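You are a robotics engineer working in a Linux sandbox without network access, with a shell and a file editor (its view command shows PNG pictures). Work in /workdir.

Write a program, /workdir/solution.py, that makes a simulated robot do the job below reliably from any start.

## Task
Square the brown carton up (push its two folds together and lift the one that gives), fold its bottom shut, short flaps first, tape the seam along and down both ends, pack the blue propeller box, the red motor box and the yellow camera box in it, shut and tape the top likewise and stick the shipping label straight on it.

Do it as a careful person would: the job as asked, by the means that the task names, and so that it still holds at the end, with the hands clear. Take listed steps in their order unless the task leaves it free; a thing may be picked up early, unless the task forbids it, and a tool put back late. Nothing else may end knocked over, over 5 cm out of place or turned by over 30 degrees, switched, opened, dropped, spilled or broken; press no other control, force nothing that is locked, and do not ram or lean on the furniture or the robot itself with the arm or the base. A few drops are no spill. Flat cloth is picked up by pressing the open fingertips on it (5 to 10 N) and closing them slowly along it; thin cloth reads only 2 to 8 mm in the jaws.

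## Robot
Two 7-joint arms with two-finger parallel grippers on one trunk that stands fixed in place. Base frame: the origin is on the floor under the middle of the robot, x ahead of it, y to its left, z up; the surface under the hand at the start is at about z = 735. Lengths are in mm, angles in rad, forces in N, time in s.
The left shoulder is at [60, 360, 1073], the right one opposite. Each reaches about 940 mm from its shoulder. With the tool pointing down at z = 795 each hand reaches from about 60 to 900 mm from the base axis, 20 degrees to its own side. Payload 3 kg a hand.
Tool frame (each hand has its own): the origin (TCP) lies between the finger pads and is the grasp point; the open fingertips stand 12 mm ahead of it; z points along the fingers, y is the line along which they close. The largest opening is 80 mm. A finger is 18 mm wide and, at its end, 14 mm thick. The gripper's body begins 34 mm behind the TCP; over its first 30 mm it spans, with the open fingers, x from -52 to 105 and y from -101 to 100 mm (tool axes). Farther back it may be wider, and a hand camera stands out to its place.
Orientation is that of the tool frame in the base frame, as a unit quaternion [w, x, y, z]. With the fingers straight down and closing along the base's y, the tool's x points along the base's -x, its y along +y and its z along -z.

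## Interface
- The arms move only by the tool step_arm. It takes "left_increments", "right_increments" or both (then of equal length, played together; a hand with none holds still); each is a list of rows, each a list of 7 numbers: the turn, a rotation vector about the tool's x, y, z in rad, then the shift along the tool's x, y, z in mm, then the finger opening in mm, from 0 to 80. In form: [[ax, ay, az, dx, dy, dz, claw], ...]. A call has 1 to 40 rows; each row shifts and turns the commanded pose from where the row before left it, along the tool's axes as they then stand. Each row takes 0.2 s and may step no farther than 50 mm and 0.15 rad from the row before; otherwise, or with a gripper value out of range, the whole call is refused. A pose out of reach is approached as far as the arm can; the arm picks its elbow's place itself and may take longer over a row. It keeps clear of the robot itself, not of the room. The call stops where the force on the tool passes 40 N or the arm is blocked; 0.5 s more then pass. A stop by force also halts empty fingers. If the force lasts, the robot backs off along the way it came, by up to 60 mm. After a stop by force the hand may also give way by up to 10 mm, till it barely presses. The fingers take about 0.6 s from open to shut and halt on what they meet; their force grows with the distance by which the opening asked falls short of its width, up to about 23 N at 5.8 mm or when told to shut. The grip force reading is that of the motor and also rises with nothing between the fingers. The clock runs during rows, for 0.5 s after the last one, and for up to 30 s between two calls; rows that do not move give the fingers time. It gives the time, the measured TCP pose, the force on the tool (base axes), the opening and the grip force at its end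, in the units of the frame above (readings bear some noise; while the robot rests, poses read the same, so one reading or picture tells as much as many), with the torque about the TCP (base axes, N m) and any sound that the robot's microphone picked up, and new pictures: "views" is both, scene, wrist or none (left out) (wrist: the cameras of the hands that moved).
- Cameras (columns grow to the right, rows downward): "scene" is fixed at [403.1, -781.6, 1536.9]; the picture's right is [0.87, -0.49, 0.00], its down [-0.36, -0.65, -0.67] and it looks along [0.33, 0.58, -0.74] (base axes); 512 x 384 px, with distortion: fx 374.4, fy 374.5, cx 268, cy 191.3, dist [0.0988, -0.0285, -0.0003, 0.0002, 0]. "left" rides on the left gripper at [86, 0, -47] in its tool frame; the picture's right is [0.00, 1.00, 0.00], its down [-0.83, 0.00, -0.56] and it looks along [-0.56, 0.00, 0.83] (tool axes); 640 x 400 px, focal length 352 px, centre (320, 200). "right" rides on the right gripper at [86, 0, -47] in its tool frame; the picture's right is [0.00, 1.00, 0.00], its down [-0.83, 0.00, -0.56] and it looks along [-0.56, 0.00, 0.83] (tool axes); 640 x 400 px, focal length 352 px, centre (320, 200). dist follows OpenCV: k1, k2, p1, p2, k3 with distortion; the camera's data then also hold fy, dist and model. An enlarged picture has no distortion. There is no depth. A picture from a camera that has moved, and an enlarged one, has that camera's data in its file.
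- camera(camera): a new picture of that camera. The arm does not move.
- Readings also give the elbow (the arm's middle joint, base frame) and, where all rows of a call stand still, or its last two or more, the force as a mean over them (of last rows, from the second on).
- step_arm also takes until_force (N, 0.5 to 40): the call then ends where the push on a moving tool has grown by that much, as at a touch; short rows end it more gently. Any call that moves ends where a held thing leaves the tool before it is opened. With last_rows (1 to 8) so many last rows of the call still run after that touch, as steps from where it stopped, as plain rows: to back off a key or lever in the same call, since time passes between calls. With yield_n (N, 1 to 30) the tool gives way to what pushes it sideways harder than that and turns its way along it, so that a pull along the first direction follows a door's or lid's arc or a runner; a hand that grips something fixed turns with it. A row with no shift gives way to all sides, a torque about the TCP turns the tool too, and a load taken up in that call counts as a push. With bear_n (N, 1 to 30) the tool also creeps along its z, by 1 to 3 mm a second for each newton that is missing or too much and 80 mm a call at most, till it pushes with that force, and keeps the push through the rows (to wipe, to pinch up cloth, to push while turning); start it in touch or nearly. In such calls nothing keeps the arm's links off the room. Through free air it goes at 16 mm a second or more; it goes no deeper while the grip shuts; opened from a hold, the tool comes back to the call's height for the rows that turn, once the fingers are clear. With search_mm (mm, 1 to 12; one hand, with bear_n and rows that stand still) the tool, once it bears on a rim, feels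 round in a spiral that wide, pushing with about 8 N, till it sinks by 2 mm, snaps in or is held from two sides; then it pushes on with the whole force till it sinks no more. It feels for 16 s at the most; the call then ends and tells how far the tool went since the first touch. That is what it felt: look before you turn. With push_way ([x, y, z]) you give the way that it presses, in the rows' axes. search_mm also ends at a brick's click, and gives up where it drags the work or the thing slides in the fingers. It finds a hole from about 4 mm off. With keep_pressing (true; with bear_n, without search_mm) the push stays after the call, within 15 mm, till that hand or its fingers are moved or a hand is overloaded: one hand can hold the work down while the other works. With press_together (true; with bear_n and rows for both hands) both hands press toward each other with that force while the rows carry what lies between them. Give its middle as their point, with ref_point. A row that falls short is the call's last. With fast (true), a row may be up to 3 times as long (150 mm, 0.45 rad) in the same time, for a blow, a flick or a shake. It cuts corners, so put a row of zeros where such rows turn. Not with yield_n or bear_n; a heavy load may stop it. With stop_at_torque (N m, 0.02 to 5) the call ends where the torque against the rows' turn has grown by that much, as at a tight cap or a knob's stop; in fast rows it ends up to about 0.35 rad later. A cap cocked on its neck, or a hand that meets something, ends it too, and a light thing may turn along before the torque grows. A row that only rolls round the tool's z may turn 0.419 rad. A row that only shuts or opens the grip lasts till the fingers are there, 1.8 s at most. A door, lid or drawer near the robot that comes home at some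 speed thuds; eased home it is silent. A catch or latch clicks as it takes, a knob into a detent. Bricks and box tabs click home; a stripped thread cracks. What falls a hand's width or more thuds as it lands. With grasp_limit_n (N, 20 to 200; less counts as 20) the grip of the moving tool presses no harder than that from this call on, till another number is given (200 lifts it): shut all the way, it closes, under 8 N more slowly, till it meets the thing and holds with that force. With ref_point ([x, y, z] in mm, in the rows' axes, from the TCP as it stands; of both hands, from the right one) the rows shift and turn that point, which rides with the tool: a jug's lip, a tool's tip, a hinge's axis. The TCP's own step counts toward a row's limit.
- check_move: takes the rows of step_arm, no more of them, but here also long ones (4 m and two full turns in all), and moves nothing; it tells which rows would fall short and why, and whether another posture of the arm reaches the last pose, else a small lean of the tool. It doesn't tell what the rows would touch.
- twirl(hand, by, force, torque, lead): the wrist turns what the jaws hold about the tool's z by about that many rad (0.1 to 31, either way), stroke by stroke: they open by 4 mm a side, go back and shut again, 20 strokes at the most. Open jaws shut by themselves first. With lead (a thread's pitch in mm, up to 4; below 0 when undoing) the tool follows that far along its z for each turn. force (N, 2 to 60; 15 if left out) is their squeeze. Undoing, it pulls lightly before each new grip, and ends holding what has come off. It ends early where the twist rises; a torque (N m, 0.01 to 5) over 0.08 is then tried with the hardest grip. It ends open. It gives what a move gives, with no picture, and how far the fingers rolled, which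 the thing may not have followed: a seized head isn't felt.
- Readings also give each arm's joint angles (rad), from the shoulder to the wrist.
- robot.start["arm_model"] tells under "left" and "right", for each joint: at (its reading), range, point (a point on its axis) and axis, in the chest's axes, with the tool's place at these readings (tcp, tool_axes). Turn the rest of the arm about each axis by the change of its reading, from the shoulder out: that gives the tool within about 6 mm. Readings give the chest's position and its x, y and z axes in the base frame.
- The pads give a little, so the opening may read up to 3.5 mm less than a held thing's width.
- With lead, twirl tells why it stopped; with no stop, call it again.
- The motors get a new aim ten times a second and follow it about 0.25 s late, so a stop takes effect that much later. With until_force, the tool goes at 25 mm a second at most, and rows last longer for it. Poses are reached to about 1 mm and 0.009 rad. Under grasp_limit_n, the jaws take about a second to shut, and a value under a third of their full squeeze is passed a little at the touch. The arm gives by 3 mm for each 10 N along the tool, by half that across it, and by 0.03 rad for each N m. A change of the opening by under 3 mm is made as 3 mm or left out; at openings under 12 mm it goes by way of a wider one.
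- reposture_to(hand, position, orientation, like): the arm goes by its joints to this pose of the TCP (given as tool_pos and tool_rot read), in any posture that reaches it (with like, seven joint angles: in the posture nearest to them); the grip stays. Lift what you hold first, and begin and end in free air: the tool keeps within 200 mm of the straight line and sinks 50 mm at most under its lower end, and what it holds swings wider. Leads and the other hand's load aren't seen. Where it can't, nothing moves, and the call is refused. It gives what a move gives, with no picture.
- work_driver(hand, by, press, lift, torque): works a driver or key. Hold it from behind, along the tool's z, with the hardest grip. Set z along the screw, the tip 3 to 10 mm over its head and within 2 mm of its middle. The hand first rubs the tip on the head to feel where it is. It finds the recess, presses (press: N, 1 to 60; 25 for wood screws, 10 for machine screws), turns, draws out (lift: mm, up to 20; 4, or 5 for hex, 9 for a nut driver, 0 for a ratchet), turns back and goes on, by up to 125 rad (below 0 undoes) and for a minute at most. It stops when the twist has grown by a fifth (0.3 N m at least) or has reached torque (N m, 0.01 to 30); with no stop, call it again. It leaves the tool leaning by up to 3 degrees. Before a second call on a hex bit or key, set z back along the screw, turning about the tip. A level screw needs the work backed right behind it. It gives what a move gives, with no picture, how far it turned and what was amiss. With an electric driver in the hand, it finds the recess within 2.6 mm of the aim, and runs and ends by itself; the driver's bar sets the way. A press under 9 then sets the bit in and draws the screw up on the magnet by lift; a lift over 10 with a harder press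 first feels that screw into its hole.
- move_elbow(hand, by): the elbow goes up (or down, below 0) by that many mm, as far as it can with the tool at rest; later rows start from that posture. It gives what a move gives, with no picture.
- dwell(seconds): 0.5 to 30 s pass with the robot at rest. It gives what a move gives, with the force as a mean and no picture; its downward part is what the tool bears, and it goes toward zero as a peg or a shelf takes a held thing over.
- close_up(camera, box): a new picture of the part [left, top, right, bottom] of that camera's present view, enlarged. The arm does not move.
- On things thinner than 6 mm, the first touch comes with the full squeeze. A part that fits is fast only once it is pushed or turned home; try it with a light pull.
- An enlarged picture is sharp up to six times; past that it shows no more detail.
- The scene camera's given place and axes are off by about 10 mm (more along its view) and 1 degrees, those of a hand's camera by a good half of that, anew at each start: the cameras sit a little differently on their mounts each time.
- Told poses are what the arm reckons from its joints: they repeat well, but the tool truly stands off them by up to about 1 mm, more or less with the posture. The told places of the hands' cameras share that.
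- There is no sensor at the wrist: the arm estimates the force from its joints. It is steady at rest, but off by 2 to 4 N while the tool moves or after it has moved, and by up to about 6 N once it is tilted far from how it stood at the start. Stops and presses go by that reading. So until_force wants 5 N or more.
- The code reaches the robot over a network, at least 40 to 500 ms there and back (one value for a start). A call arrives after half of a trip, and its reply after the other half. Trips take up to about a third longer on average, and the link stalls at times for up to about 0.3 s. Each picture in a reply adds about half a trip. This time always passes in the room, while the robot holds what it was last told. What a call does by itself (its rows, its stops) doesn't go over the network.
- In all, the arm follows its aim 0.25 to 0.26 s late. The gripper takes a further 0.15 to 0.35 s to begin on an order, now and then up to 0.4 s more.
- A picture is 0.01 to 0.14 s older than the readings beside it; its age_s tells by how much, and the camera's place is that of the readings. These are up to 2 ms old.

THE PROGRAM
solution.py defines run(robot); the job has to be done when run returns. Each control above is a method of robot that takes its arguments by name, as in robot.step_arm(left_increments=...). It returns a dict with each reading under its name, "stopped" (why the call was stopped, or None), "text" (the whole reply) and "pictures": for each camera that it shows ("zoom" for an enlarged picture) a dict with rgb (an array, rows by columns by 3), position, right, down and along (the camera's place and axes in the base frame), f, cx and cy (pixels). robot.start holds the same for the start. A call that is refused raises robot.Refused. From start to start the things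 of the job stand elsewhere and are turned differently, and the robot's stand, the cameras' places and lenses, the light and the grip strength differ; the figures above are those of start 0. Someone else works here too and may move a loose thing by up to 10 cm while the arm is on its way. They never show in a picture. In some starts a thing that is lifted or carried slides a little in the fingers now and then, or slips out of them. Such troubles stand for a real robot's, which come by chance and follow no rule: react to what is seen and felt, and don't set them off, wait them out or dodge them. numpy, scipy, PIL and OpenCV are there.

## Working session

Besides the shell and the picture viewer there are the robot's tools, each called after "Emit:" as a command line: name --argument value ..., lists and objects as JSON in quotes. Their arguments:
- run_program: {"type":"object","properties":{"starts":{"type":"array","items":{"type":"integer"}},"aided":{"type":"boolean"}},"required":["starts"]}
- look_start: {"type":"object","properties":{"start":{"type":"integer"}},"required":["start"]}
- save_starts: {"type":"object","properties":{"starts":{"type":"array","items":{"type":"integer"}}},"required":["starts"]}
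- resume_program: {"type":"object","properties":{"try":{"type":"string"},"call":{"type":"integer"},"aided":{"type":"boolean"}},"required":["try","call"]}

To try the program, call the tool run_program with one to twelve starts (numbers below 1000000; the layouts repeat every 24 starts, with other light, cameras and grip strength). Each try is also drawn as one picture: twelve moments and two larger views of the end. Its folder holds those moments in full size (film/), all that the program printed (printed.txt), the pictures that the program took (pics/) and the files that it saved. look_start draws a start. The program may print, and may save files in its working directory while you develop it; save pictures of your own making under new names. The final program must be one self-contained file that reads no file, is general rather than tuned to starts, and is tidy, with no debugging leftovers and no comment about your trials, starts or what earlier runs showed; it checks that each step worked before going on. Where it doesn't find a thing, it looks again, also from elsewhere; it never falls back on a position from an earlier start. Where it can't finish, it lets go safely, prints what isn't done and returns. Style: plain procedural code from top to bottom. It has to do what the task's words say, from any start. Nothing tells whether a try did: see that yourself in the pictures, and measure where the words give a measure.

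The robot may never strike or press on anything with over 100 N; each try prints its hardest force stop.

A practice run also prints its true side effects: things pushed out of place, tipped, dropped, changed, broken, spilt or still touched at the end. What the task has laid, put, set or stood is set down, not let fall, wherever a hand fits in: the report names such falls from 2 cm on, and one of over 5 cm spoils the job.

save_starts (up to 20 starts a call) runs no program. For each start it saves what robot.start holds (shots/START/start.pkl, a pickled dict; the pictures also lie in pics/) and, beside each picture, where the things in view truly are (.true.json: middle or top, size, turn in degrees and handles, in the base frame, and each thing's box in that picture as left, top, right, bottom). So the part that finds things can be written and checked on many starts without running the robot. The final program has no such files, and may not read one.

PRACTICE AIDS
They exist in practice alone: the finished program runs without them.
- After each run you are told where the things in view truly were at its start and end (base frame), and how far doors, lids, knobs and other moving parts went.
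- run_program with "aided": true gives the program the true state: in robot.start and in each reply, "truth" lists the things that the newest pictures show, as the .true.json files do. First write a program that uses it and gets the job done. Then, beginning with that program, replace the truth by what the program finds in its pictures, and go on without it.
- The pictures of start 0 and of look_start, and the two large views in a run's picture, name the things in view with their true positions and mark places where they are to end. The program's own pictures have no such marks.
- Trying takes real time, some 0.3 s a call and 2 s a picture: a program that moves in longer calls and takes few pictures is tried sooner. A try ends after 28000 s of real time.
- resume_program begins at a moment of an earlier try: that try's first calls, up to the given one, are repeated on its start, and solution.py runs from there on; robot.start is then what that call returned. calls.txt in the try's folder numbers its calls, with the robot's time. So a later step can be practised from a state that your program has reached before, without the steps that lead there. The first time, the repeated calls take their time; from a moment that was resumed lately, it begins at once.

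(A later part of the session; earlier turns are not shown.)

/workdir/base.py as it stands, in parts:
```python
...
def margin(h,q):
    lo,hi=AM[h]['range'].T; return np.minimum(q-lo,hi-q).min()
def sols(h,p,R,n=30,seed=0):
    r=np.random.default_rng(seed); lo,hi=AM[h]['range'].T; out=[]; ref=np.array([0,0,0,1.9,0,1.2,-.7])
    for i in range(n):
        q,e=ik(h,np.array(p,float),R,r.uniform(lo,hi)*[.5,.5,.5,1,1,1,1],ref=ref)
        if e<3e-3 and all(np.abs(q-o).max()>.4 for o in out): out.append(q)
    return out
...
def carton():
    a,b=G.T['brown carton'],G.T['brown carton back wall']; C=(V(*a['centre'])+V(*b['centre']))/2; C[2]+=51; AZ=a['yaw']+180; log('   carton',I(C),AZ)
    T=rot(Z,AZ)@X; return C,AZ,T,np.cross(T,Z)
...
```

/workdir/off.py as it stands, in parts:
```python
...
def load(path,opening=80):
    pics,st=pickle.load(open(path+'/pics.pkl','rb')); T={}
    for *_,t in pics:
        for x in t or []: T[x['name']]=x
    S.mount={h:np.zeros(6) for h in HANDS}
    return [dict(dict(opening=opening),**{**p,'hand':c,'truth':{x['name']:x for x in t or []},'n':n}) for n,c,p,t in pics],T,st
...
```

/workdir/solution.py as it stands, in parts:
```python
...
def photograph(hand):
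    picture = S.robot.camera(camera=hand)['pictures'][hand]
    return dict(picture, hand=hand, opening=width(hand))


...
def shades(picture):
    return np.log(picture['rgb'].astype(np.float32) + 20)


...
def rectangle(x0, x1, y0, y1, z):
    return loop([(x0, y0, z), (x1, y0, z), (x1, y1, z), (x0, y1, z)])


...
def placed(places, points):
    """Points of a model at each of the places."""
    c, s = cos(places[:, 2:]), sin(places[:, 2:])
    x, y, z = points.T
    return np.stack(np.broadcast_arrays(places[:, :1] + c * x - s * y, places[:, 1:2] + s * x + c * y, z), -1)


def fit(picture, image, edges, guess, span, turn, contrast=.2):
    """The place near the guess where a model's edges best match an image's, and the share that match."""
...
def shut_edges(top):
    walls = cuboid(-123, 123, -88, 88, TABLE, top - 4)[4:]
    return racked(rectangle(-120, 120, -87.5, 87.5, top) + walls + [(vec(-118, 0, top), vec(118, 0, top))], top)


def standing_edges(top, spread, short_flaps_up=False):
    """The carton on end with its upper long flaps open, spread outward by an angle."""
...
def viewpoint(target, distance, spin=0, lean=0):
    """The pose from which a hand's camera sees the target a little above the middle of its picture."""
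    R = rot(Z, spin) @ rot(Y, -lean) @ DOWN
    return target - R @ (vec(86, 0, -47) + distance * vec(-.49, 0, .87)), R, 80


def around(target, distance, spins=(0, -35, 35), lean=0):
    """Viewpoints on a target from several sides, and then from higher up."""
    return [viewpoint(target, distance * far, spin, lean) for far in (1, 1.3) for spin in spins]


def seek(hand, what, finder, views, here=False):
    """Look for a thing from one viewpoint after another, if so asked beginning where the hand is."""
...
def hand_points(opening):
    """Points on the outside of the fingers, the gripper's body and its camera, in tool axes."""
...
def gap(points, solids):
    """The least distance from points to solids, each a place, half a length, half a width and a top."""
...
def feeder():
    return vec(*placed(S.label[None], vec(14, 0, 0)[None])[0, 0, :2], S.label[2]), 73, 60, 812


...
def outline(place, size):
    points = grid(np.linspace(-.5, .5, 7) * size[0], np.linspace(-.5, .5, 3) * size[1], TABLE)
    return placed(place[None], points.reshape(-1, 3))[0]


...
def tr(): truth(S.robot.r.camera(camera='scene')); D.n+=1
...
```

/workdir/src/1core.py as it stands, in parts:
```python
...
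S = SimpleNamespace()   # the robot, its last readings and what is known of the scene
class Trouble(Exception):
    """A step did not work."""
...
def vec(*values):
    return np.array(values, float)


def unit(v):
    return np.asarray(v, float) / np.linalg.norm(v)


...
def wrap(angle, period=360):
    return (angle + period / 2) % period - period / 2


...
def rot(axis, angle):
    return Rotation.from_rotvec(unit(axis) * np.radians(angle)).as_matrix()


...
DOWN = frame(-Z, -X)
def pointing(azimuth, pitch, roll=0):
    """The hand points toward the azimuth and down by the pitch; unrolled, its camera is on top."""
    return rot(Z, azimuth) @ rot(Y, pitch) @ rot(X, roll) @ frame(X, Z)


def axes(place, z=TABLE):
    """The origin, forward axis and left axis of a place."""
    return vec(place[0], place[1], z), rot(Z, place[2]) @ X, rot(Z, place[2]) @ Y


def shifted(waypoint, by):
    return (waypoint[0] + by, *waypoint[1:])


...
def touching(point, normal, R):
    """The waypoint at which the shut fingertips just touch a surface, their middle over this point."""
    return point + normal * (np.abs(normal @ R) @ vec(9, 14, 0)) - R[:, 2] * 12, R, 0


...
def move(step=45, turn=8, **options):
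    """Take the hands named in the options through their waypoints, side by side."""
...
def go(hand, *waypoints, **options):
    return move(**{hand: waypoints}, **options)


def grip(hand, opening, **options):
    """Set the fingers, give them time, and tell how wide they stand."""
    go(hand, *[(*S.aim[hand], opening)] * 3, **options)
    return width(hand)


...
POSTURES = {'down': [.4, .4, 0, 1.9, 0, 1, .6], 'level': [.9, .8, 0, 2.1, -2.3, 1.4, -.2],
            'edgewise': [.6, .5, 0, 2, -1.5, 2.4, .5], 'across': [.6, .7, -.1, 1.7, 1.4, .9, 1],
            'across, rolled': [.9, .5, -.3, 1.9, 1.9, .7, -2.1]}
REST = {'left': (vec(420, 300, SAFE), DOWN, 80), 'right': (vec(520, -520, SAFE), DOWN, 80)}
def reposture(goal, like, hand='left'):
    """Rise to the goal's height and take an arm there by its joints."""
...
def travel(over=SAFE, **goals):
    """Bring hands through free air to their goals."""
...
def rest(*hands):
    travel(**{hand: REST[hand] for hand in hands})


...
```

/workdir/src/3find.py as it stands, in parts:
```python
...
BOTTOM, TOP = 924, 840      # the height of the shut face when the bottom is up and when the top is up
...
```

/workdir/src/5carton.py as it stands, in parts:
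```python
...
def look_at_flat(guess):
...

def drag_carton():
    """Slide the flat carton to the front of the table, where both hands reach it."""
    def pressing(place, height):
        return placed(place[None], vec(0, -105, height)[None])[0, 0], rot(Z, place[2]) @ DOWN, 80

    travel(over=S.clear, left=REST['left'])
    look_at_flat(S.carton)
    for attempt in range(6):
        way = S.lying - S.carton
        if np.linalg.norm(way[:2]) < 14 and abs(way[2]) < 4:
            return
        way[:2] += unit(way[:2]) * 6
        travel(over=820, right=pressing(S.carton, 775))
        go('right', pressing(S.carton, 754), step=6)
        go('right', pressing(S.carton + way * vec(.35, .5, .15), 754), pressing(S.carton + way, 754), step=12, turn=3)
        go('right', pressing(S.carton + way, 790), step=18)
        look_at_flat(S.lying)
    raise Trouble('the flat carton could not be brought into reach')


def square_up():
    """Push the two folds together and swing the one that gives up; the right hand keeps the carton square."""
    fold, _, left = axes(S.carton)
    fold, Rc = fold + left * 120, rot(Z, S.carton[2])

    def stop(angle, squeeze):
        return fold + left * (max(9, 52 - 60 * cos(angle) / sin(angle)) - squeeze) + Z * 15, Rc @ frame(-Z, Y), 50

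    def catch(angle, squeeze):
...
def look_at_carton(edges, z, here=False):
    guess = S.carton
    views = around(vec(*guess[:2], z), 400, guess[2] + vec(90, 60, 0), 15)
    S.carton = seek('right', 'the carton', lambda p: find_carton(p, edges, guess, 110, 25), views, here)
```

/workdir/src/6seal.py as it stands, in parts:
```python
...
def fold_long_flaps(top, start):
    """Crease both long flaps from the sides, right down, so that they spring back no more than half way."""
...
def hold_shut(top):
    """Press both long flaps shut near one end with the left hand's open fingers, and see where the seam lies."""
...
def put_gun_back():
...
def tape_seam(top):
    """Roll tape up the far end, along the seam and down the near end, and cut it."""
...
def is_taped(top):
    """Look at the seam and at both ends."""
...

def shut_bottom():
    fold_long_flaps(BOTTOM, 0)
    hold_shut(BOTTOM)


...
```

View /workdir/v/a.png

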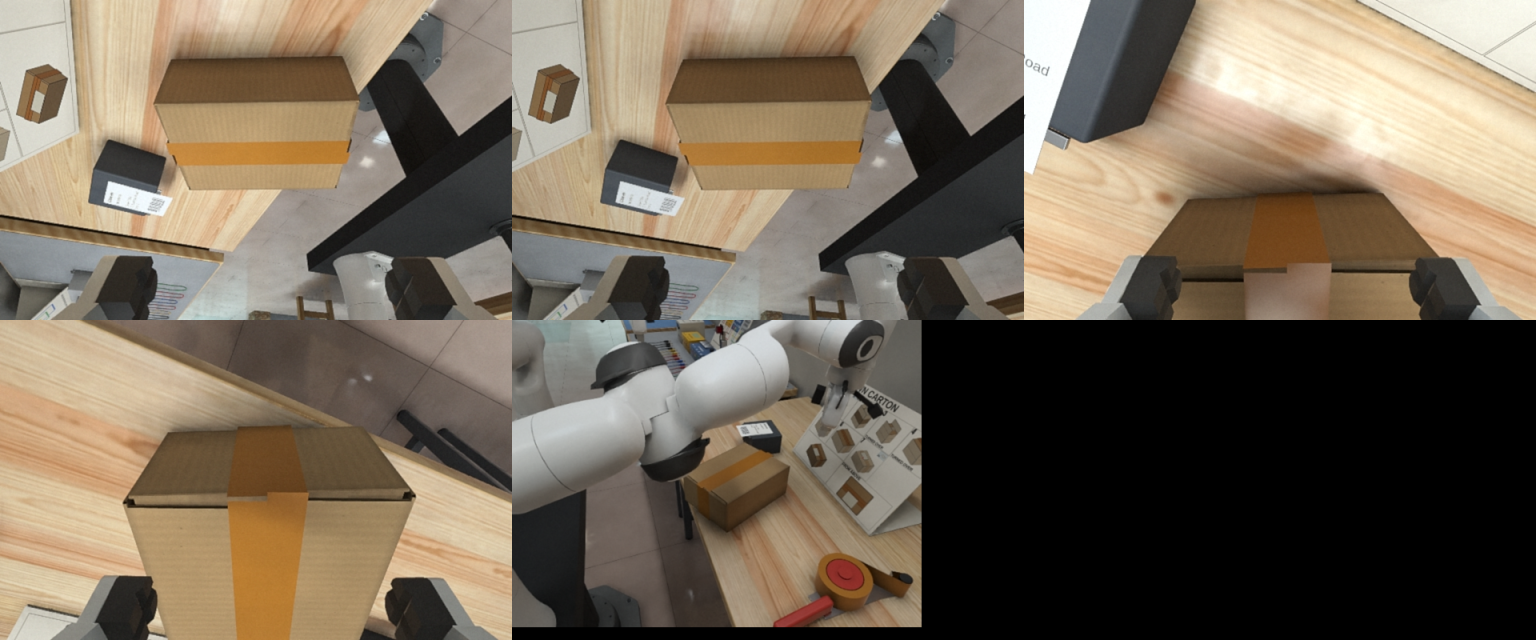

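```bash
cd /workdir && python3 - <<'E'
exec(open('off.py').read())
P,T,st=load('runs/080_start19')
for k,v in T.items(): print(k,{a:b for a,b in v.items() if a not in('name','box','boxes')})
print({k:v for k,v in st.items() if k not in('aim','mount')})
E
sed -n '/^def run/,$p' runs/035*/solution.py; sed -n '/^def run/,$p' runs/033*/solution.py; cat runs/033*/log.txt | cut -c1-220| tail -40; cat kin.py
```

```text
brown carton {'centre': [634.0, -196.0, 787.0], 'size': [240.0, 101.0, 4.0], 'yaw': -157.0, 'tilt': 90, 'foot_top_z': [737.0, 838.0]}
red motor box {'centre': [587.0, -94.0, 786.0], 'size': [85.0, 45.0, 35.0], 'yaw': -69.0, 'tilt': 0, 'foot_top_z': [768.0, 803.0]}
shipping label {'centre': [752.0, 120.0, 810.0], 'size': [76.0, 114.0, 0.0], 'yaw': -97.0, 'tilt': 0, 'foot_top_z': [809.0, 811.0]}
brown carton back top flap {'centre': [577.0, -79.0, 838.0], 'handles': [[591.0, -111.0, 838.0]], 'moves': 'turns', 'axis': [0.92, 0.39, 0.0], 'pivot': [561.0, -39.0, 838.0], 'now': 90.3, 'shut_open': [90.0, 0.0]}
brown carton right top flap {'centre': [524.0, -146.0, 833.0], 'handles': [[555.0, -132.0, 832.0]], 'moves': 'turns', 'axis': [-0.42, 0.91, 0.0], 'pivot': [485.0, -165.0, 834.0], 'now': 91.9, 'shut_open': [90.0, 0.0]}
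brown carton back wall {'centre': [561.0, -39.0, 787.0], 'moves': 'turns', 'axis': [0.0, 0.0, -1.0], 'pivot': [451.0, -87.0, 787.0], 'now': 92.3, 'shut_open': [90.0, 0.0]}
brown carton front top flap {'centre': [617.0, -156.0, 838.0], 'handles': [[604.0, -124.0, 838.0]], 'moves': 'turns', 'axis': [-0.92, -0.39, 0.0], 'pivot': [634.0, -196.0, 838.0], 'now': 90.2, 'shut_open': [90.0, 0.0]}
brown carton right wall {'centre': [485.0, -165.0, 787.0], 'moves': 'turns', 'axis': [0.0, 0.0, -1.0], 'pivot': [522.0, -241.0, 787.0], 'now': 87.7, 'shut_open': [90.0, 0.0]}
brown carton left top flap {'centre': [670.0, -88.0, 834.0], 'handles': [[639.0, -103.0, 833.0]], 'moves': 'turns', 'axis': [0.42, -0.91, 0.0], 'pivot': [709.0, -70.0, 834.0], 'now': 90.7, 'shut_open': [90.0, 0.0]}
brown carton left wall {'centre': [709.0, -70.0, 787.0], 'moves': 'turns', 'axis': [0.0, 0.0, -1.0], 'pivot': [672.0, 6.0, 787.0], 'now': 87.7, 'shut_open': [90.0, 0.0]}
red tape gun {'centre': [671.0, -486.0, 764.0], 'size': [307.0, 125.0, 58.0], 'yaw': 7.0, 'tilt': 0, 'foot_top_z': [735.0, 793.0], 'handles': [[580.0, -515.0, 764.0]]}
leaflet {'centre': [967.0, -162.0, 868.0], 'size': [420.0, 193.0, 265.0], 'yaw': -91.0, 'tilt': 0, 'foot_top_z': [735.0, 1000.0]}
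label feeder {'centre': [778.0, 117.0, 772.0], 'size': [120.0, 118.0, 75.0], 'yaw': -97.0, 'tilt': 0, 'foot_top_z': [735.0, 810.0]}
{'sounds': '', 'gun_home': array([ 668.31, -485.08,    7.25]), 'erect': True, 'claw': {'left': 80, 'right': 80}, 'edge': np.float64(462.79999999999995), 'end': np.float64(446.0), 'clear': 985, 'q': np.float64(0.75), 'boxes': {}, 'label': array([750.97, 119.56,  -6.58]), 'gun': array([ 668.31, -485.08,    7.25]), 'carton': array([ 595.79, -119.44,   22.77]), 'lying': array([547.8 , -92.07,   0.  ]), 'standing': array([ 598., -130.,   24.]), 'lean': 0, 'margins': array([35.2 , 64.8 , 64.34, 52.42, 37.74, 28.45, 92.8 ]), 'parking': 123, 'upright': array([ 622., -130.,  -24.]), 'floor': 768.5, 'qq': [array([0.5, 0.5], dtype=float32), array([0.31, 0.31], dtype=float32), array([0.31, 0.31], dtype=float32)]}
def run(robot):
    init(robot); G.claw={'left':0,'right':0}
    D=rot(Z,-14)@X; L=np.cross(Z,D); O=V(656,-100,923.75)+L*45
    def W(a,h,p): return (O+D*a+Z*h,hand(-14,p,-90))
    u=rot(Z,5)@X; R0=frame(-Z,-u); p0=V(680.6,-508.4,764)
    move(right=[(V(500,-480,1100),pose('right')[1]),(p0+Z*200,R0),(p0+Z*20,R0)]); go('right',p0+Z*1,step=8); grip('right',50,3); go('right',p0+Z*200); snap(p0,200); thing('red tape gun')
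    w=touch(O-L*110+D*60,Z,hand(70,45),0)
    move(right=[up(w,Z*60-L*80),up(w,Z*20)]); move(right=[up(w,-Z*7)],step=6)
    move(left=[W(-38,27,65)],step=6); snap(O,90); thing('shipping label')
    grip('left',24,3); snap(O,90); thing('shipping label')
    for w in((-45,27,65),(-55,27,65),(-65,27,65),(-80,27,65)):
        move(left=[W(*w)],step=5); log(heard()); snap(O,90); thing('shipping label')
    move(left=[W(-100,110,65)],step=8); snap(O,90); thing('shipping label'); log(heard())
def run(robot):
    init(robot); G.claw={'left':30,'right':0}
    Lb=V(805,185,810); snap(Lb,70)
    R=hand(0,40,-90); P=V(759,185,810)
    d=R[:,2]
    move(left=[(V(450,230,1020),pose('left')[1])]); post('left',V(600,190,1020),R,[.6,.5,0,2,-1.5,2.4,.5])
    move(left=[(P-d*100,R),(P-X*45,R)]); snap(cam='left'); move(left=[(P,R)],step=8); snap(Lb,70); grip('left',0,3); snap(Lb,70); log(heard())
    for k in(10,25,50,90,130):
        move(left=[(P+V(-.3*k,0,k*.8),R)],step=6); log(heard()); snap(Lb+V(-20,0,k*.4),90); thing('shipping label')
    thing('label feeder')
    T (631,-183,871,-15,90) bbF=90 fbF=90 lbF=91 lW=88
#3 l (450,230,1020) e (0,0,-1) F (-2,-4,-3) g30 
   like [ 0.32 -0.   -0.1   2.34 -1.88  0.18  0.46] 0.0
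#4 left repost [-0.325, 0.0, 0.546, 2.335, -1.883, 0.183, 0.461] None
#5 l (714,185,810) e (-1,-2,0) F (1,-2,0) g30 
   snap s02
    T  bbF=90 fbF=90 lbF=91 lW=88
#7 l (759,185,810) e (-2,-2,0) F (0,0,-1) g30 
   snap s03
    T  bbF=90 fbF=90
#10 left grip 0.8 44.1 [3.1, -1.4, 27.8] [0.46, -0.86, -0.02]
   snap s04
    T  bbF=90 fbF=90

#13 l (756,185,818) e (6,-2,10) F (17,-6,12) g1 

   snap s05
    T  bbF=90 fbF=90
     shipping label {'centre': [809.0, 185.0, 822.0], 'size': [76.0, 114.0, 0.0], 'yaw': -90.0, 'tilt': 0, 'foot_top_z': [810.0, 833.0]}
#16 l (752,185,830) e (-1,-2,0) F (3,-3,-2) g0 

   snap s06
    T  bbF=90 fbF=90
     shipping label {'centre': [797.0, 185.0, 823.0], 'size': [76.0, 114.0, 0.0], 'yaw': -90.0, 'tilt': 1, 'foot_top_z': [810.0, 836.0]}
#19 l (744,185,850) e (-2,-2,0) F (2,-3,-1) g0 

   snap s07
    T  bbF=90 fbF=90
     shipping label {'centre': [787.0, 185.0, 833.0], 'size': [76.0, 114.0, 0.0], 'yaw': -90.0, 'tilt': 23, 'foot_top_z': [810.0, 855.0]}
#22 l (732,185,882) e (-1,-1,0) F (2,-2,-2) g0 

   snap s08
    T  bbF=90 fbF=90
     shipping label {'centre': [766.0, 186.0, 849.0], 'size': [76.0, 114.0, 0.0], 'yaw': -90.0, 'tilt': 45, 'foot_top_z': [810.0, 888.0]}
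#25 l (720,185,914) e (-2,-2,0) F (2,0,-3) g0 

   snap s09
    T  bbF=90 fbF=90 lW=88
     shipping label {'centre': [750.0, 185.0, 877.0], 'size': [76.0, 114.0, 0.0], 'yaw': -90.0, 'tilt': 51, 'foot_top_z': [835.0, 920.0]}
     label feeder {'centre': [831.0, 185.0, 772.0], 'size': [120.0, 118.0, 75.0], 'yaw': -90.0, 'tilt': 0, 'foot_top_z': [735.0, 810.0]}
import pickle,numpy as np
from scipy.spatial.transform import Rotation as Rot
M=pickle.load(open('/workdir/shots/0/start.pkl','rb'))['arm_model']; CH=np.array([0,0,1073.])
def rodr(a,t):
    K=np.array([[0,-a[2],a[1]],[a[2],0,-a[0]],[-a[1],a[0],0]]); return np.eye(3)+np.sin(t)*K+(1-np.cos(t))*K@K
A={h:{k:np.array(v,float) for k,v in m.items()} for h,m in M.items()}
def fk(h,q):
    m=A[h]; R=np.eye(3); t=CH.copy(); P=[];AX=[]
    for i in range(7):
        a=m['axis'][i]/np.linalg.norm(m['axis'][i]); p=m['point'][i]; P.append(R@p+t); AX.append(R@a)
        Q=rodr(a,q[i]-m['at'][i]); t=t+R@(p-Q@p); R=R@Q
    return R@m['tcp']+t,R@m['tool_axes'].T,np.array(P),np.array(AX)
def ik(h,p,R,q0,it=80,ref=None,marg=0.05):
    q=np.array(q0,float); lo,hi=A[h]['range'].T; lo=lo+marg; hi=hi-marg
    for k in range(it):
        t,Rr,P,AX=fk(h,q); e=np.r_[(p-t)/300,Rot.from_matrix(R@Rr.T).as_rotvec()]
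        J=np.vstack([np.cross(AX,t-P).T/300,AX.T]); Ji=J.T@np.linalg.inv(J@J.T+2e-3*np.eye(6))
        d=Ji@e
        if ref is not None and k<it-15: d+=(np.eye(7)-Ji@J)@(ref-q)*.2
        elif np.linalg.norm(e)<1e-3: break
        d*=min(1,.4/np.abs(d).max()); q=np.clip(q+d,lo,hi)
    return q,np.linalg.norm(e)
def margin(h,q):
    lo,hi=A[h]['range'].T; return np.minimum(q-lo,hi-q).min()
def sols(h,p,R,n=30,seed=0):
    r=np.random.default_rng(seed); lo,hi=A[h]['range'].T; out=[]; ref=np.array([0,0,0,1.9,0,1.2,-.7])
    for i in range(n):
        q,e=ik(h,np.array(p,float),R,r.uniform(lo,hi)*[.5,.5,.5,1,1,1,1],ref=ref)
        if e<3e-3 and all(np.abs(q-o).max()>.4 for o in out): out.append(q)
    return out
```

```bash
cd /workdir && cat lay.py; ls; cat runs/034*/log.txt | cut -c1-200 | tail -32; cat runs/035*/log.txt | cut -c1-200
```

```text
import json,glob,pickle
for s in range(24):
    T={}
    for f in glob.glob(f'shots/{s}/pics/*.true.json'):
        d=json.load(open(f))
        for t in (d if isinstance(d,list) else d.get('things',d)): T[t['name']]=t
    def q(n):
        t=T.get(n); return '%4d %4d %4d|'%(t['centre'][0],t['centre'][1],t['yaw']) if t else '      -       |'
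    sc=pickle.load(open(f'shots/{s}/start.pkl','rb'))['pictures']['scene']['position']
    print('%2d'%s,*[q(n) for n in('brown carton','red tape gun','shipping label','blue propeller box','red motor box','yellow camera box')],[int(v) for v in sc])
__pycache__
base.py
build.sh
data
kin.py
last.sh
lay.py
mont.py
off.py
pics
rect.py
runs
shots
solution.py
src
start0
t.py
t_place.py
terse.sh
v
#7 l (654,-53,999) e (0,0,-1) F (0,-1,0) g0 

   snap s03
    T (631,-183,871,-15,90) bbF=90 fbF=90 lbF=91 lW=88 rbF=94
     shipping label {'centre': [689.0, -59.0, 964.0], 'size': [76.0, 114.0, 0.0], 'yaw': -103.0, 'tilt': 46, 'foot_top_z': [923.0, 1004.0]}
#10 l (646,-51,979) e (0,0,-1) F (2,0,0) g0 

   snap s04
    T (631,-183,871,-15,90) bbF=90 fbF=90 lbF=91 lW=88 rbF=94
     shipping label {'centre': [687.0, -58.0, 954.0], 'size': [76.0, 114.0, 0.0], 'yaw': -103.0, 'tilt': 32, 'foot_top_z': [923.0, 985.0]}
#13 l (636,-49,959) e (0,0,-1) F (1,-2,1) g0 

   snap s05
    T (629,-181,871,-15,90) bbF=90 fbF=90 lbF=91 lW=88 rbF=94
     shipping label {'centre': [679.0, -56.0, 944.0], 'size': [76.0, 114.0, 0.0], 'yaw': -104.0, 'tilt': 10, 'foot_top_z': [923.0, 965.0]}
#16 l (630,-47,945) e (2,-1,6) F (5,-4,11) g0 

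   snap s06
    T (624,-181,871,-15,90) bbF=90 fbF=90 lbF=91 lW=88 rbF=94
     shipping label {'centre': [674.0, -56.0, 941.0], 'size': [76.0, 114.0, 0.0], 'yaw': -104.0, 'tilt': 2, 'foot_top_z': [923.0, 958.0]}
#19 left grip 24.4 0.1 [0.2, -2.4, -0.1] [0.49, 0.04, -0.01]
   snap s07
    T (623,-180,871,-15,90) bbF=90 fbF=90 lbF=91 lW=88 rbF=94
     shipping label {'centre': [668.0, -55.0, 938.0], 'size': [76.0, 114.0, 0.0], 'yaw': -104.0, 'tilt': 5, 'foot_top_z': [923.0, 953.0]}
#22 l (616,-44,954) e (1,0,-1) F (2,-4,-2) g24 
   snap s08
    T (617,-176,871,-12,90) bbF=90 fbF=90 lbF=91 lW=88 rbF=94
#25 l (570,-32,1034) e (1,0,-1) F (0,0,-2) g24 
   snap s09
    T (586,-158,871,15,90) bbF=90 fbF=90 lbF=90 lW=88 rbF=94
     shipping label {'centre': [577.0, -23.0, 979.0], 'size': [76.0, 114.0, 0.0], 'yaw': -73.0, 'tilt': 83, 'foot_top_z': [924.0, 1035.0]}

#1 r (681,-508,784) e (-2,-1,-1) F (0,1,-4) g22 
#2 r (681,-508,765) e (-2,-1,0) F (0,0,0) g22 
#3 right grip 49.8 0.0 [-0.5, 0.1, 0.7] [0.03, -0.05, 0.16]
#4 r (681,-508,964) e (-2,-1,-1) F (0,1,0) g50 
   snap s01
    T (629,-181,871,-15,90) bbF=90 fbF=90 lbF=90 lW=88 rbF=94
     red tape gun {'centre': [718.0, -489.0, 764.0], 'size': [307.0, 125.0, 58.0], 'yaw': 5.0, 'tilt': 0, 'foot_top_z': [735.0, 793.0], 'handles': [[626.0, -514.0, 764.0]]}
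#7 r (698,-180,959) e (-1,-1,-1) F (-1,-1,1) g0 
#8 r (698,-180,932) e (-1,0,7) F (-1,1,16) g0 
#9 l (630,-47,951) e (0,0,1) F (1,-2,0) g0 
   snap s02
    T (629,-182,871,-15,90) bbF=90 fbF=90 lbF=90 lW=88 rbF=94
     shipping label {'centre': [672.0, -55.0, 941.0], 'size': [76.0, 114.0, 0.0], 'yaw': -104.0, 'tilt': 0, 'foot_top_z': [924.0, 959.0]}
#12 left grip 24.4 0.0 [1.4, -1.8, -1.1] [0.41, 0.24, 0.03]
   snap s03
    T (629,-182,871,-15,90) bbF=90 fbF=90 lbF=90 lW=88 rbF=94
     shipping label {'centre': [666.0, -54.0, 939.0], 'size': [76.0, 114.0, 0.0], 'yaw': -104.0, 'tilt': 6, 'foot_top_z': [924.0, 954.0]}
#15 l (623,-45,951) e (0,0,1) F (4,-1,-1) g24 

   snap s04
    T (629,-182,871,-15,90) bbF=90 fbF=90 lbF=90 lW=88 rbF=94
     shipping label {'centre': [664.0, -53.0, 937.0], 'size': [76.0, 114.0, 0.0], 'yaw': -104.0, 'tilt': 14, 'foot_top_z': [924.0, 951.0]}
#18 l (614,-43,951) e (-1,-1,1) F (2,0,-2) g24 

   snap s05
    T (629,-182,871,-15,90) bbF=90 fbF=90 lbF=90 lW=88 rbF=94
     shipping label {'centre': [662.0, -53.0, 930.0], 'size': [76.0, 114.0, 0.0], 'yaw': -104.0, 'tilt': 1, 'foot_top_z': [924.0, 936.0]}
#21 l (604,-41,951) e (0,-1,1) F (2,-2,-2) g24 

   snap s06
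    T (629,-182,871,-15,90) bbF=90 fbF=90 lbF=90 lW=88 rbF=94
     shipping label {'centre': [661.0, -53.0, 924.0], 'size': [76.0, 114.0, 0.0], 'yaw': -104.0, 'tilt': 0, 'foot_top_z': [924.0, 924.0]}
#24 l (589,-37,951) e (0,0,0) F (2,-1,-1) g24 

   snap s07
    T (629,-182,871,-15,90) bbF=90 fbF=90 lbF=90 lW=88 rbF=94
     shipping label {'centre': [661.0, -53.0, 924.0], 'size': [76.0, 114.0, 0.0], 'yaw': -104.0, 'tilt': 0, 'foot_top_z': [924.0, 924.0]}
#27 l (570,-32,1034) e (0,-1,0) F (0,0,-4) g24 
   snap s08
    T (629,-182,871,-15,90) bbF=90 fbF=90 lbF=90 lW=88 rbF=94
     shipping label {'centre': [661.0, -53.0, 924.0], 'size': [76.0, 114.0, 0.0], 'yaw': -104.0, 'tilt': 0, 'foot_top_z': [924.0, 924.0]}
```

```bash
cd /workdir && python3 lay.py; cat t_place.py | head -40; ls data
```

```text
 0  684 -241  -96|       -       |  878    0 -126|  612  -20 -173|  739  -19 -115|  750  112 -165| [403, -781, 1536]
 1  757 -221  -87|       -       |  793  194 -119|  660  210  -57|  752   32  -54|  621   -5  -22| [355, -838, 1898]
 2  644  -67 -102|       -       |  827  158  -86|  605  216 -162|  745  240   98|  720  127 -100| [215, -747, 1843]
 3  714 -214  -76|       -       |  905   75  -80|  715  295  -14|  731   94  -92|  832  205  123| [-183, -1063, 1963]
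 4  668  -87  -97|       -       |  889  118  -64|  633  307   -3|  739  189   23|  583  119   40| [527, 591, 1567]
 5  770 -228  -95|       -       |  846   39 -103|  734    2  -73|  630  151 -101|  588   17   58| [503, -774, 1529]
 6  662 -179  -77|  703 -563    7|  797   54  -66|  734  244   18|  624  128   19|  570   34   71| [318, -1049, 1628]
 7  761 -243  -94|       -       |  820   94  -98|  628   91   17|  591  -53  -67|  647  246  -56| [106, -685, 1928]
 8  705  -70  -90|  719 -488    5|  805  185  -90|  747  333   92|  651  280 -178|  554  326  -17| [428, 784, 1394]
 9  673 -100  -67|       -       |  831   68 -101|  635  159 -178|  725   86 -168|  760  256 -148| [184, 449, 1909]
10  644 -124  -97|  738 -514    6|  790   82  -96|  600  280  -41|  602   73  123|  514   61 -106| [103, 897, 1503]
11  768 -254 -116|       -       |  875  -15 -113|  788  166  133|  738  -37   -7|  629  122   58| [466, -649, 1624]
12       -       |  659 -662   -2|  809  -38  -74|  628  103   33|  564    0    4|  672  -52 -147| [-17, -647, 1494]
13  655 -108  -82|       -       |  839  268 -115|  729  350   99|  688  127 -167|  629  311  160| [486, 757, 1906]
14  670 -109  -82|  816 -506    9|  869  242  -99|  717  350  -14|  773  227 -104|  685   93   79| [448, 856, 1673]
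15  755 -220  -90|       -       |  855   35  -90|  728  207   57|  734  -30   20|  643  -22 -180| [537, 402, 1654]
16  706 -152  -94|       -       |  834  176  -93|  648  326  -60|  661  101  -20|  586   23  173| [242, -667, 1405]
17  748 -165  -95|       -       |  857   89  -90|  729  311  167|  659  141  101|  725   28   15| [382, -1179, 2078]
18  624 -235  -91|       -       |  836   65  -76|  755  -64    5|  724  120   85|  632   44   -6| [-82, -863, 1565]
19  684 -137 -121|       -       |  752  120  -97|  490   69   89|  598  295 -165|  572  103 -160| [339, -770, 1362]
20  589 -142  -81|       -       |  814   70 -107|  582  205  156|  574   67   17|  587  319   66| [338, -625, 1592]
21  655 -220  -90|       -       |  755   35  -90|  566  212 -164|  514   53  -21|  568  -56  165| [214, -693, 1531]
22  705 -220  -90|       -       |  805   35  -90|  623  155  154|  572  -21   67|  694  -42  152| [489, -652, 1650]
23  618 -203  -72|       -       |  824   45  -87|  586  126 -121|  646  248 -165|  632  -15 -123| [550, -737, 1584]
import json,numpy as np,solution as s
np.set_printoptions(suppress=True,precision=0,linewidth=200)
for k in range(24):
    T={}
    for c in('scene','left','right'):
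        for t in json.load(open(f'shots/{k}/pics/000_{c}.true.json'))['things']: T[t['name']]=t
    g=T['red tape gun']; l=T['shipping label']
    s.S.gun=s.vec(*g['centre'][:2],g['yaw']); s.S.label=s.vec(*l['centre'][:2],l['yaw']+90)
    b=[t for n,t in T.items() if 'board' in n or 'sheet' in n]
    import pickle,os
    E=json.load(open('edges.json'))[str(k)] if os.path.exists('edges.json') else None
    print(k,E,s.S.gun,s.S.label,[ (t['name'],t['centre']) for t in b][:1])
```

```bash
cd /workdir && cat > t_label.py <<'E'
exec(open('off.py').read()); import kin,json
labels=[(878,0,-36),(793,194,-29),(827,158,4),(905,75,10),(889,118,26),(846,39,-13),(797,54,24),(805,185,0),(809,-38,16),(839,268,-25),(752,120,-7),(755,35,0),(875,-15,-23)]
def path(lab,C,roll):
    m,a,l=axes(lab,824); R=pointing(lab[2],40,roll); P=m-a*46
    W=[(P-R@Z*100,R),(P,R),(P+130*(-.3*a+.8*Z),R)]
    m,a,l=axes(C,TOP); O=m+l*45
    W+=[(O+a*x+Z*h,pointing(C[2],p,roll)) for x,h,p in((-11,130,40),(-13,75,42),(-38,27,65),(-80,27,65),(-100,110,65))]
    return W
for roll in(-90,90):
    p,R=vec(600,190,1020),pointing(0,40,roll)
    ss=kin.sols('left',p,R); print(roll,*[q.round(1) for q in ss])
    for q0 in ss:
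        out=[]
        for lab in labels:
          for C in((598,-130,24),(670,-150,8)):
            q=q0.copy(); prev=(p,R); mm=9; ee=0; q6=9
            for w in path(vec(*lab),vec(*C),roll):
                rv=Rotation.from_matrix(prev[1].T@w[1]).as_rotvec()
                for s in np.linspace(0,1,6)[1:]:
                    q,e=kin.ik('left',prev[0]+(w[0]-prev[0])*s,prev[1]@Rotation.from_rotvec(rv*s).as_matrix(),q,it=30); ee=max(ee,e); mm=min(mm,kin.margin('left',q)); q6=min(q6,abs(q[5]))
                prev=w
            out.append('%.2f/%.1f%s'%(mm,q6,'!' if ee>.004 else ''))
        print('  ',q0.round(1),*out)
E
python3 t_label.py
```

```text
-90 [ 0.1 -0.   0.1  2.3 -1.9  0.2  0.5] [-1.3 -0.4  1.6  2.6 -0.3 -0.3 -0.8] [-1.2 -1.2  1.6  2.4  1.9  0.5 -2.4] [ 0.6  0.1  0.   2.4  1.2 -0.5 -2.3]
   [ 0.1 -0.   0.1  2.3 -1.9  0.2  0.5] 0.05/0.0! 0.05/0.0! 0.05/0.0 0.05/0.0 0.78/0.2 0.78/0.2 0.59/0.3 0.59/0.3 0.64/0.3 0.64/0.3 0.69/0.1 0.69/0.1 0.77/0.3 0.77/0.3 0.56/0.2 0.56/0.2 0.68/0.3 0.68/0.3 0.05/0.0 0.05/0.0 0.44/0.2 0.44/0.2 0.75/0.2 0.75/0.2 0.51/0.0 0.51/0.0
   [-1.3 -0.4  1.6  2.6 -0.3 -0.3 -0.8] 0.05/0.3! 0.05/0.4! 0.05/0.1! 0.05/0.0! 0.22/0.0 0.22/0.0 0.31/0.0 0.27/0.0 0.35/0.0 0.30/0.0 0.18/0.0 0.18/0.0 0.35/0.0 0.33/0.0 0.09/0.1 0.09/0.0 0.36/0.0 0.32/0.0 0.05/0.1! 0.05/0.0! 0.05/0.1! 0.05/0.0! 0.27/0.0 0.27/0.0 0.05/0.0! 0.05/0.0!
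   [-1.2 -1.2  1.6  2.4  1.9  0.5 -2.4] 0.09/0.5 0.12/0.5 0.18/0.3 0.20/0.4 0.12/0.4 0.15/0.4 0.05/0.4 0.05/0.4 0.05/0.4 0.05/0.4 0.10/0.4 0.11/0.5 0.05/0.4 0.05/0.4 0.15/0.3 0.16/0.4 0.05/0.4 0.05/0.4 0.18/0.3 0.20/0.4 0.16/0.3 0.19/0.4 0.12/0.3 0.17/0.3 0.07/0.5 0.07/0.5
   [ 0.6  0.1  0.   2.4  1.2 -0.5 -2.3] 0.14/0.1 0.14/0.1 0.05/0.0! 0.05/0.2! 0.05/0.3! 0.05/0.3! 0.05/0.5! 0.05/0.5! 0.05/0.5! 0.05/0.5! 0.10/0.1 0.10/0.0 0.05/0.5! 0.05/0.5! 0.05/0.1! 0.05/0.0! 0.05/0.5! 0.05/0.5! 0.08/0.0 0.08/0.1 0.05/0.0! 0.05/0.1! 0.05/0.4! 0.05/0.4! 0.12/0.0 0.12/0.0
90 [ 0.1 -0.   0.1  2.3 -1.9  0.2 -2.7] [ 0.3  0.1  0.3  2.4  1.2 -0.5  0.8] [-1.2 -0.8  1.7  2.3  1.9  0.2  0.6] [-1.4 -0.3  1.9  2.5  0.7 -0.3  1.4]
   [ 0.1 -0.   0.1  2.3 -1.9  0.2 -2.7] 0.05/0.0! 0.05/0.0! 0.05/0.0 0.05/0.0 0.78/0.2 0.47/0.2 0.59/0.3 0.48/0.3 0.64/0.3 0.48/0.3 0.69/0.1 0.46/0.1 0.77/0.3 0.48/0.3 0.56/0.2 0.45/0.2 0.68/0.3 0.48/0.3 0.05/0.0 0.05/0.0 0.44/0.2 0.44/0.2 0.75/0.2 0.48/0.2 0.09/0.0 0.09/0.0
   [ 0.3  0.1  0.3  2.4  1.2 -0.5  0.8] 0.05/0.1! 0.05/0.0! 0.05/0.4! 0.05/0.2! 0.05/0.3! 0.05/0.3! 0.05/0.5! 0.05/0.5! 0.05/0.5! 0.05/0.5! 0.05/0.0! 0.05/0.1! 0.05/0.5! 0.05/0.5! 0.05/0.1! 0.05/0.0! 0.05/0.5! 0.05/0.5! 0.05/0.3! 0.05/0.2! 0.05/0.0! 0.05/0.1! 0.05/0.4! 0.05/0.4! 0.05/0.1! 0.05/0.0!
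   [-1.2 -0.8  1.7  2.3  1.9  0.2  0.6] 0.05/0.3! 0.05/0.4! 0.05/0.1! 0.05/0.2! 0.05/0.2! 0.05/0.2! 0.05/0.2! 0.05/0.2! 0.05/0.1! 0.05/0.1! 0.05/0.3! 0.05/0.3! 0.05/0.1! 0.05/0.1! 0.05/0.1! 0.05/0.1! 0.05/0.1! 0.05/0.1! 0.05/0.0! 0.05/0.2! 0.05/0.1! 0.05/0.1! 0.05/0.0! 0.05/0.0! 0.05/0.3! 0.05/0.3!
   [-1.4 -0.3  1.9  2.5  0.7 -0.3  1.4] 0.05/0.0! 0.05/0.1! 0.05/0.1! 0.05/0.1! 0.05/0.1! 0.05/0.0! 0.05/0.0! 0.05/0.0! 0.05/0.1! 0.05/0.1! 0.05/0.0! 0.05/0.1! 0.05/0.1! 0.05/0.1! 0.05/0.0! 0.05/0.0! 0.05/0.1! 0.05/0.1! 0.05/0.1! 0.05/0.1! 0.05/0.1! 0.05/0.0! 0.05/0.0! 0.05/0.0! 0.05/0.0! 0.05/0.0!
```

```bash
cd /workdir && grep -H "^edge" runs/*/log.txt | cut -c1-60 | awk '{print $1,$2,$4}' | sed 's/runs\///;s/\/log.txt:edge//' | tr '\n' ';'; echo; ls runs | tr '\n' ' ' | cut -c1-2500
```

```text
037_start19 463 446.0;037_start19 463 446.0;
002_start1 004_start8 005_start8 006_start8 007_start8 008_start8 009_start8 010_start8 011_start8 012_start8 013_start8 014_start8 015_start8 016_start8 017_start8 018_start8 019_start8 020_start8 021_start8 022_start8 023_start8 024_start8 025_start8 026_start8 027_start8 028_start8 029_start8 030_start8 031_start8 032_start8 033_start8 034_start8 035_start8 036_start12 036_start19 036_start20 036_start5 037_start19 038_start19 039_start19 040_start19 041_start19 042_start19 043_start19 044_start19 045_start19 046_start19 047_start19 048_start19 049_start19 050_start19 051_start19 052_start19 053_start19 054_start19 055_start19 056_start19 057_start19 058_start19 059_start1 059_start19 059_start2 060_start19 061_start19 062_start19 063_start19 064_start19 065_start19 066_start19 067_start19 068_start19 069_start19 070_start19 071_start19 072_start19 073_start19 074_start19 075_start19 076_start19 077_start19 078_start19 079_start19 080_start19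 
```

```bash
cd /workdir && cat > lays.py <<'E'
import json
def layout(k):
    T={}
    for c in('scene','left','right'):
        for t in json.load(open(f'/workdir/shots/{k}/pics/000_{c}.true.json'))['things']: T[t['name']]=t
    return T
E
python3 - <<'E'
from lays import *
for k in range(24):
    T=layout(k); print(k,*[(n[:8],T[n]['centre'][:2],T[n]['yaw']) for n in('leaflet','red tape gun','brown carton') if n in T])
E
```

```text
0 ('brown ca', [684.0, -241.0], -96.0)
1 ('brown ca', [757.0, -221.0], -87.0)
2 ('brown ca', [644.0, -67.0], -102.0)
3 ('brown ca', [714.0, -214.0], -76.0)
4 ('brown ca', [668.0, -87.0], -97.0)
5 ('brown ca', [770.0, -228.0], -95.0)
6 ('red tape', [703.0, -563.0], 7.0) ('brown ca', [662.0, -179.0], -77.0)
7 ('brown ca', [761.0, -243.0], -94.0)
8 ('red tape', [719.0, -488.0], 5.0) ('brown ca', [705.0, -70.0], -90.0)
9 ('brown ca', [673.0, -100.0], -67.0)
10 ('red tape', [738.0, -514.0], 6.0) ('brown ca', [644.0, -124.0], -97.0)
11 ('brown ca', [768.0, -254.0], -116.0)
12 ('red tape', [659.0, -662.0], -2.0)
13 ('brown ca', [655.0, -108.0], -82.0)
14 ('red tape', [816.0, -506.0], 9.0) ('brown ca', [670.0, -109.0], -82.0)
15 ('brown ca', [755.0, -220.0], -90.0)
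16 ('brown ca', [706.0, -152.0], -94.0)
17 ('brown ca', [748.0, -165.0], -95.0)
18 ('brown ca', [624.0, -235.0], -91.0)
19 ('brown ca', [684.0, -137.0], -121.0)
20 ('brown ca', [589.0, -142.0], -81.0)
21 ('brown ca', [655.0, -220.0], -90.0)
22 ('brown ca', [705.0, -220.0], -90.0)
23 ('brown ca', [618.0, -203.0], -72.0)
```

```bash
cd /workdir && python3 - <<'E'
s=open('t_label.py').read()
s=s.replace("R=pointing(lab[2],40,roll)","R=pointing(lab[2],PT,roll)").replace("for roll in(-90,90):","for PT in(52,58):\n    roll=-90").replace("pointing(0,40,roll)","pointing(0,PT,roll)").replace("ss=kin.sols('left',p,R); print(roll,*[q.round(1) for q in ss])","ss=[kin.ik('left',p,R,[.1,0,.1,2.3,-1.5,.4,.3])[0]]").replace("(-11,130,40)","(-11,130,45)")
open('t_label.py','w').write(s)
E
python3 t_label.py
```

```text
   [ 0.1 -0.   0.1  2.4 -1.   0.2 -0.4] 0.49/0.0 0.49/0.0 0.45/0.0 0.45/0.0 0.71/0.2 0.71/0.2 0.58/0.2 0.58/0.2 0.64/0.3 0.64/0.3 0.72/0.1 0.72/0.1 0.74/0.3 0.74/0.3 0.67/0.1 0.67/0.1 0.68/0.3 0.68/0.3 0.48/0.0 0.48/0.0 0.67/0.1 0.67/0.1 0.70/0.2 0.70/0.2 0.55/0.1 0.55/0.1
   [ 0.2 -0.   0.1  2.4 -0.6  0.2 -0.7] 0.56/0.2 0.56/0.2 0.54/0.0 0.55/0.0 0.70/0.2 0.70/0.2 0.57/0.3 0.57/0.3 0.63/0.3 0.63/0.3 0.73/0.2 0.73/0.2 0.74/0.3 0.74/0.3 0.66/0.1 0.66/0.1 0.67/0.3 0.67/0.3 0.54/0.0 0.56/0.0 0.61/0.0 0.61/0.0 0.69/0.2 0.69/0.2 0.58/0.2 0.58/0.2
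```

```bash
cd /workdir && cat > src/8label.py <<'E'


# ---------------------------------------------------------------- labelling

def label_pinch():
    """The left hand, edgewise, with the label's free end between its fingers."""
    middle, ahead, _ = axes(S.label, 824)
    return middle - ahead * 46, pointing(S.label[2], 40, -90), 40


def look_for_label():
    S.label = seek('left', 'the label', find_label, around(vec(*S.label[:2], 810), 330, (0, -35, -70), 15))


def make_way_for_label():
    """Slide the carton aside if it stands where the hand has to be to take the label."""
    p, R, opening = label_pinch()
    hand = np.vstack([p - axes(S.label)[1] * back + hand_points(opening) @ R.T for back in (0, 18, 36)])

    def room(place):
        points = outline(place, (250, 180))
        return min(gap(hand, [(place, 125, 90, TOP)]), gap(points, [feeder(), (S.gun, 155, 65, 793)]))

    for attempt in range(4):
        look_at_carton(shut_edges(TOP), TOP - 20)
        if gap(hand, [(S.carton, 125, 90, TOP)]) > 12:
            return
        places = np.stack(np.meshgrid(np.arange(S.edge + 95, 700, 10), np.arange(-330, -60, 10), np.arange(-8, 25, 8)), -1)
        goal = max(places.reshape(-1, 3), key=lambda place: min(room(place), 30) - np.linalg.norm(place - S.carton) / 20)
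        drag(goal, vec(0, 0, TOP + 3), 90)
        S.carton = goal
    raise Trouble('the carton could not be moved away from the label')


def take_label():
    """Pinch the label's free end and peel the label off its feeder."""
    pinch, ahead = label_pinch(), axes(S.label)[1]
    reposture(shifted(pinch, Z * 190 - ahead * 100), POSTURES['edgewise'])
    go('left', shifted(pinch, Z * 60 - ahead * 36), shifted(pinch, -ahead * 36), step=20)
    go('left', pinch, step=8)
    grip('left', 0)
    go('left', shifted(S.aim['left'], Z * 104 - ahead * 39), step=6)


def lay_label():
    """Trail the label's far end onto the left long flap, lower the rest, draw the fingers out and press it down."""
    middle, ahead, left = axes(S.carton, TOP)

    def trailing(x, z, pitch, opening=0):
        return middle + left * 45 + ahead * x + Z * z, pointing(S.carton[2], pitch, -90), opening

    reposture(trailing(-11, 180, 40), POSTURES['edgewise'])
    holder = touching(middle - left * 65 + ahead * 60, Z, pointing(S.carton[2] + 84, 45))
    travel(over=TOP + 80, right=shifted(holder, Z * 20))
    go('right', shifted(holder, -Z * 7), step=6)
    go('left', trailing(-11, 90, 40), step=20)
    go('left', trailing(-13, 75, 42), trailing(-22, 55, 48), trailing(-32, 35, 58), trailing(-38, 27, 65), step=6)
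    grip('left', 24)
    go('left', trailing(-80, 27, 65, 24), step=5)
    go('left', trailing(-85, 70, 70, 24), trailing(19, 60, 90, 43), step=15)
    for x in (19, -9):
        go('left', trailing(x, 24, 90, 43), step=15)
        go('left', trailing(x, 6, 90, 43), trailing(x, 6, 90, 43), trailing(x, 24, 90, 43), step=6)
    move(left=[trailing(-9, 130, 90, 43)], right=[shifted(holder, Z * 60 - left * 60)], step=25)


def label_slant():
    """By how much the label on the carton is turned from the seam, or None if there is no label on it."""
    travel(over=TOP + 130, left=REST['left'], right=viewpoint(vec(*S.carton[:2], TOP - 20), 400, S.carton[2] + 90, 15))
    look_at_carton(shut_edges(TOP), TOP - 20, here=True)
    middle, _, left = axes(S.carton)
    picture = photograph('right')
    place, share = fit(picture, shades(picture), rectangle(-57, 57, -38, 38, TOP), vec(*(middle + left * 45)[:2], S.carton[2]), 45, 25)
    S.q = [share]
    return wrap(place[2] - S.carton[2]) if share > .6 else None


def stick_label():
    rest('right')
    for attempt in range(3):
        look_for_label()
        make_way_for_label()
        rest('right')
        try:
            take_label()
            lay_label()
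        except Slipped:
            grip('left', 40)
        slant = label_slant()
        if slant is not None:
            if abs(slant) > 6:
                raise Trouble('the label sits askew')
            return
    raise Trouble('the label did not come onto the carton')
E
python3 - <<'E'
import re
s=open('src/5carton.py').read()
a=s.index('def drag_carton():'); b=s.index('def square_up():')
s=s[:a]+'''def drag(goal, spot, spin=0):
    """Press the right hand's open fingertips on a spot of the carton and slide it toward a place."""
    def pressing(place, lift=0):
        return placed(place[None], spot[None])[0, 0] + Z * lift, rot(Z, place[2] + spin) @ DOWN, 80

    way = goal - S.carton
    way[:2] += unit(way[:2]) * 6
    travel(over=spot[2] + 66, right=pressing(S.carton, 21))
    go('right', pressing(S.carton), step=6)
    go('right', pressing(S.carton + way * vec(.35, .5, .15)), pressing(S.carton + way), step=12, turn=3)
    go('right', pressing(S.carton + way, 36), step=18)


def drag_carton():
    """Slide the flat carton to the front of the table, where both hands reach it."""
    travel(over=S.clear, left=REST['left'])
    look_at_flat(S.carton)
    for attempt in range(6):
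        way = S.lying - S.carton
        if np.linalg.norm(way[:2]) < 14 and abs(way[2]) < 4:
            return
        drag(S.lying, vec(0, -105, 754))
        look_at_flat(S.lying)
    raise Trouble('the flat carton could not be brought into reach')


'''+s[b:]
open('src/5carton.py','w').write(s)
s=open('src/6seal.py').read()
s=s.replace("    tr()\n","")
a=s.index('def shut_bottom():')
s=s[:a]+'''def shut_long_flaps(top, spread):
    look_at_carton(standing_edges(top, spread), top - 20)
    fold_long_flaps(top, -spread)
    hold_shut(top)


def tape(top):
    for attempt in range(3):
        tape_seam(top)
        put_gun_back()
        if is_taped(top):
            return
        hold_shut(top)
    raise Trouble('the tape did not take')
'''
open('src/6seal.py','w').write(s)
s=open('src/1core.py').read()
s=s.replace("'edgewise': [.6, .5, 0, 2, -1.5, 2.4, .5]","'edgewise': [.1, .1, .1, 2.3, -1.8, .4, .4]")
open('src/1core.py','w').write(s)
E
sed -n '/^def run/,$p' runs/080*/solution.py; sed -n '/^def run/,$p' runs/076*/solution.py;  sed -n '/^def run/,$p' runs/071*/solution.py; sed -n '/^def run/,$p' runs/068*/solution.py; sed -n '/^def run/,$p' runs/062*/solution.py; tail -12 runs/080*/calls.txt | cut -c1-100
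```

```text
def run(robot): stages(robot,['longs','tape'],'/workdir/runs/076_start19/mark_shorts.pkl')
def run(robot): stages(robot,['shorts','longs','tape'],'/workdir/runs/071_start19/mark_others.pkl')
def run(robot): stages(robot,[fix,'slide','blue','others'],'/workdir/runs/068_start19/mark_flip.pkl')
def run(robot): stages(robot,['flip','spread',look,'packs','tops',look],'/workdir/runs/063_start19/mark_put_gun_back.pkl')
def run(robot): stages(robot,[redo,'crease_bottom_short_flaps','stand_bottom_up','shut_bottom','taping','put_gun_back',see],'/workdir/runs/049_start19/mark_true_up.pkl')
347 872.3 s step_arm
348 873.4 s step_arm
349 874.6 s step_arm
350 875.1 s camera
351 876.5 s camera
352 881.4 s step_arm
353 882.4 s step_arm
354 883.0 s camera
355 889.5 s step_arm
356 889.9 s camera
357 895.1 s step_arm
358 895.5 s camera
```

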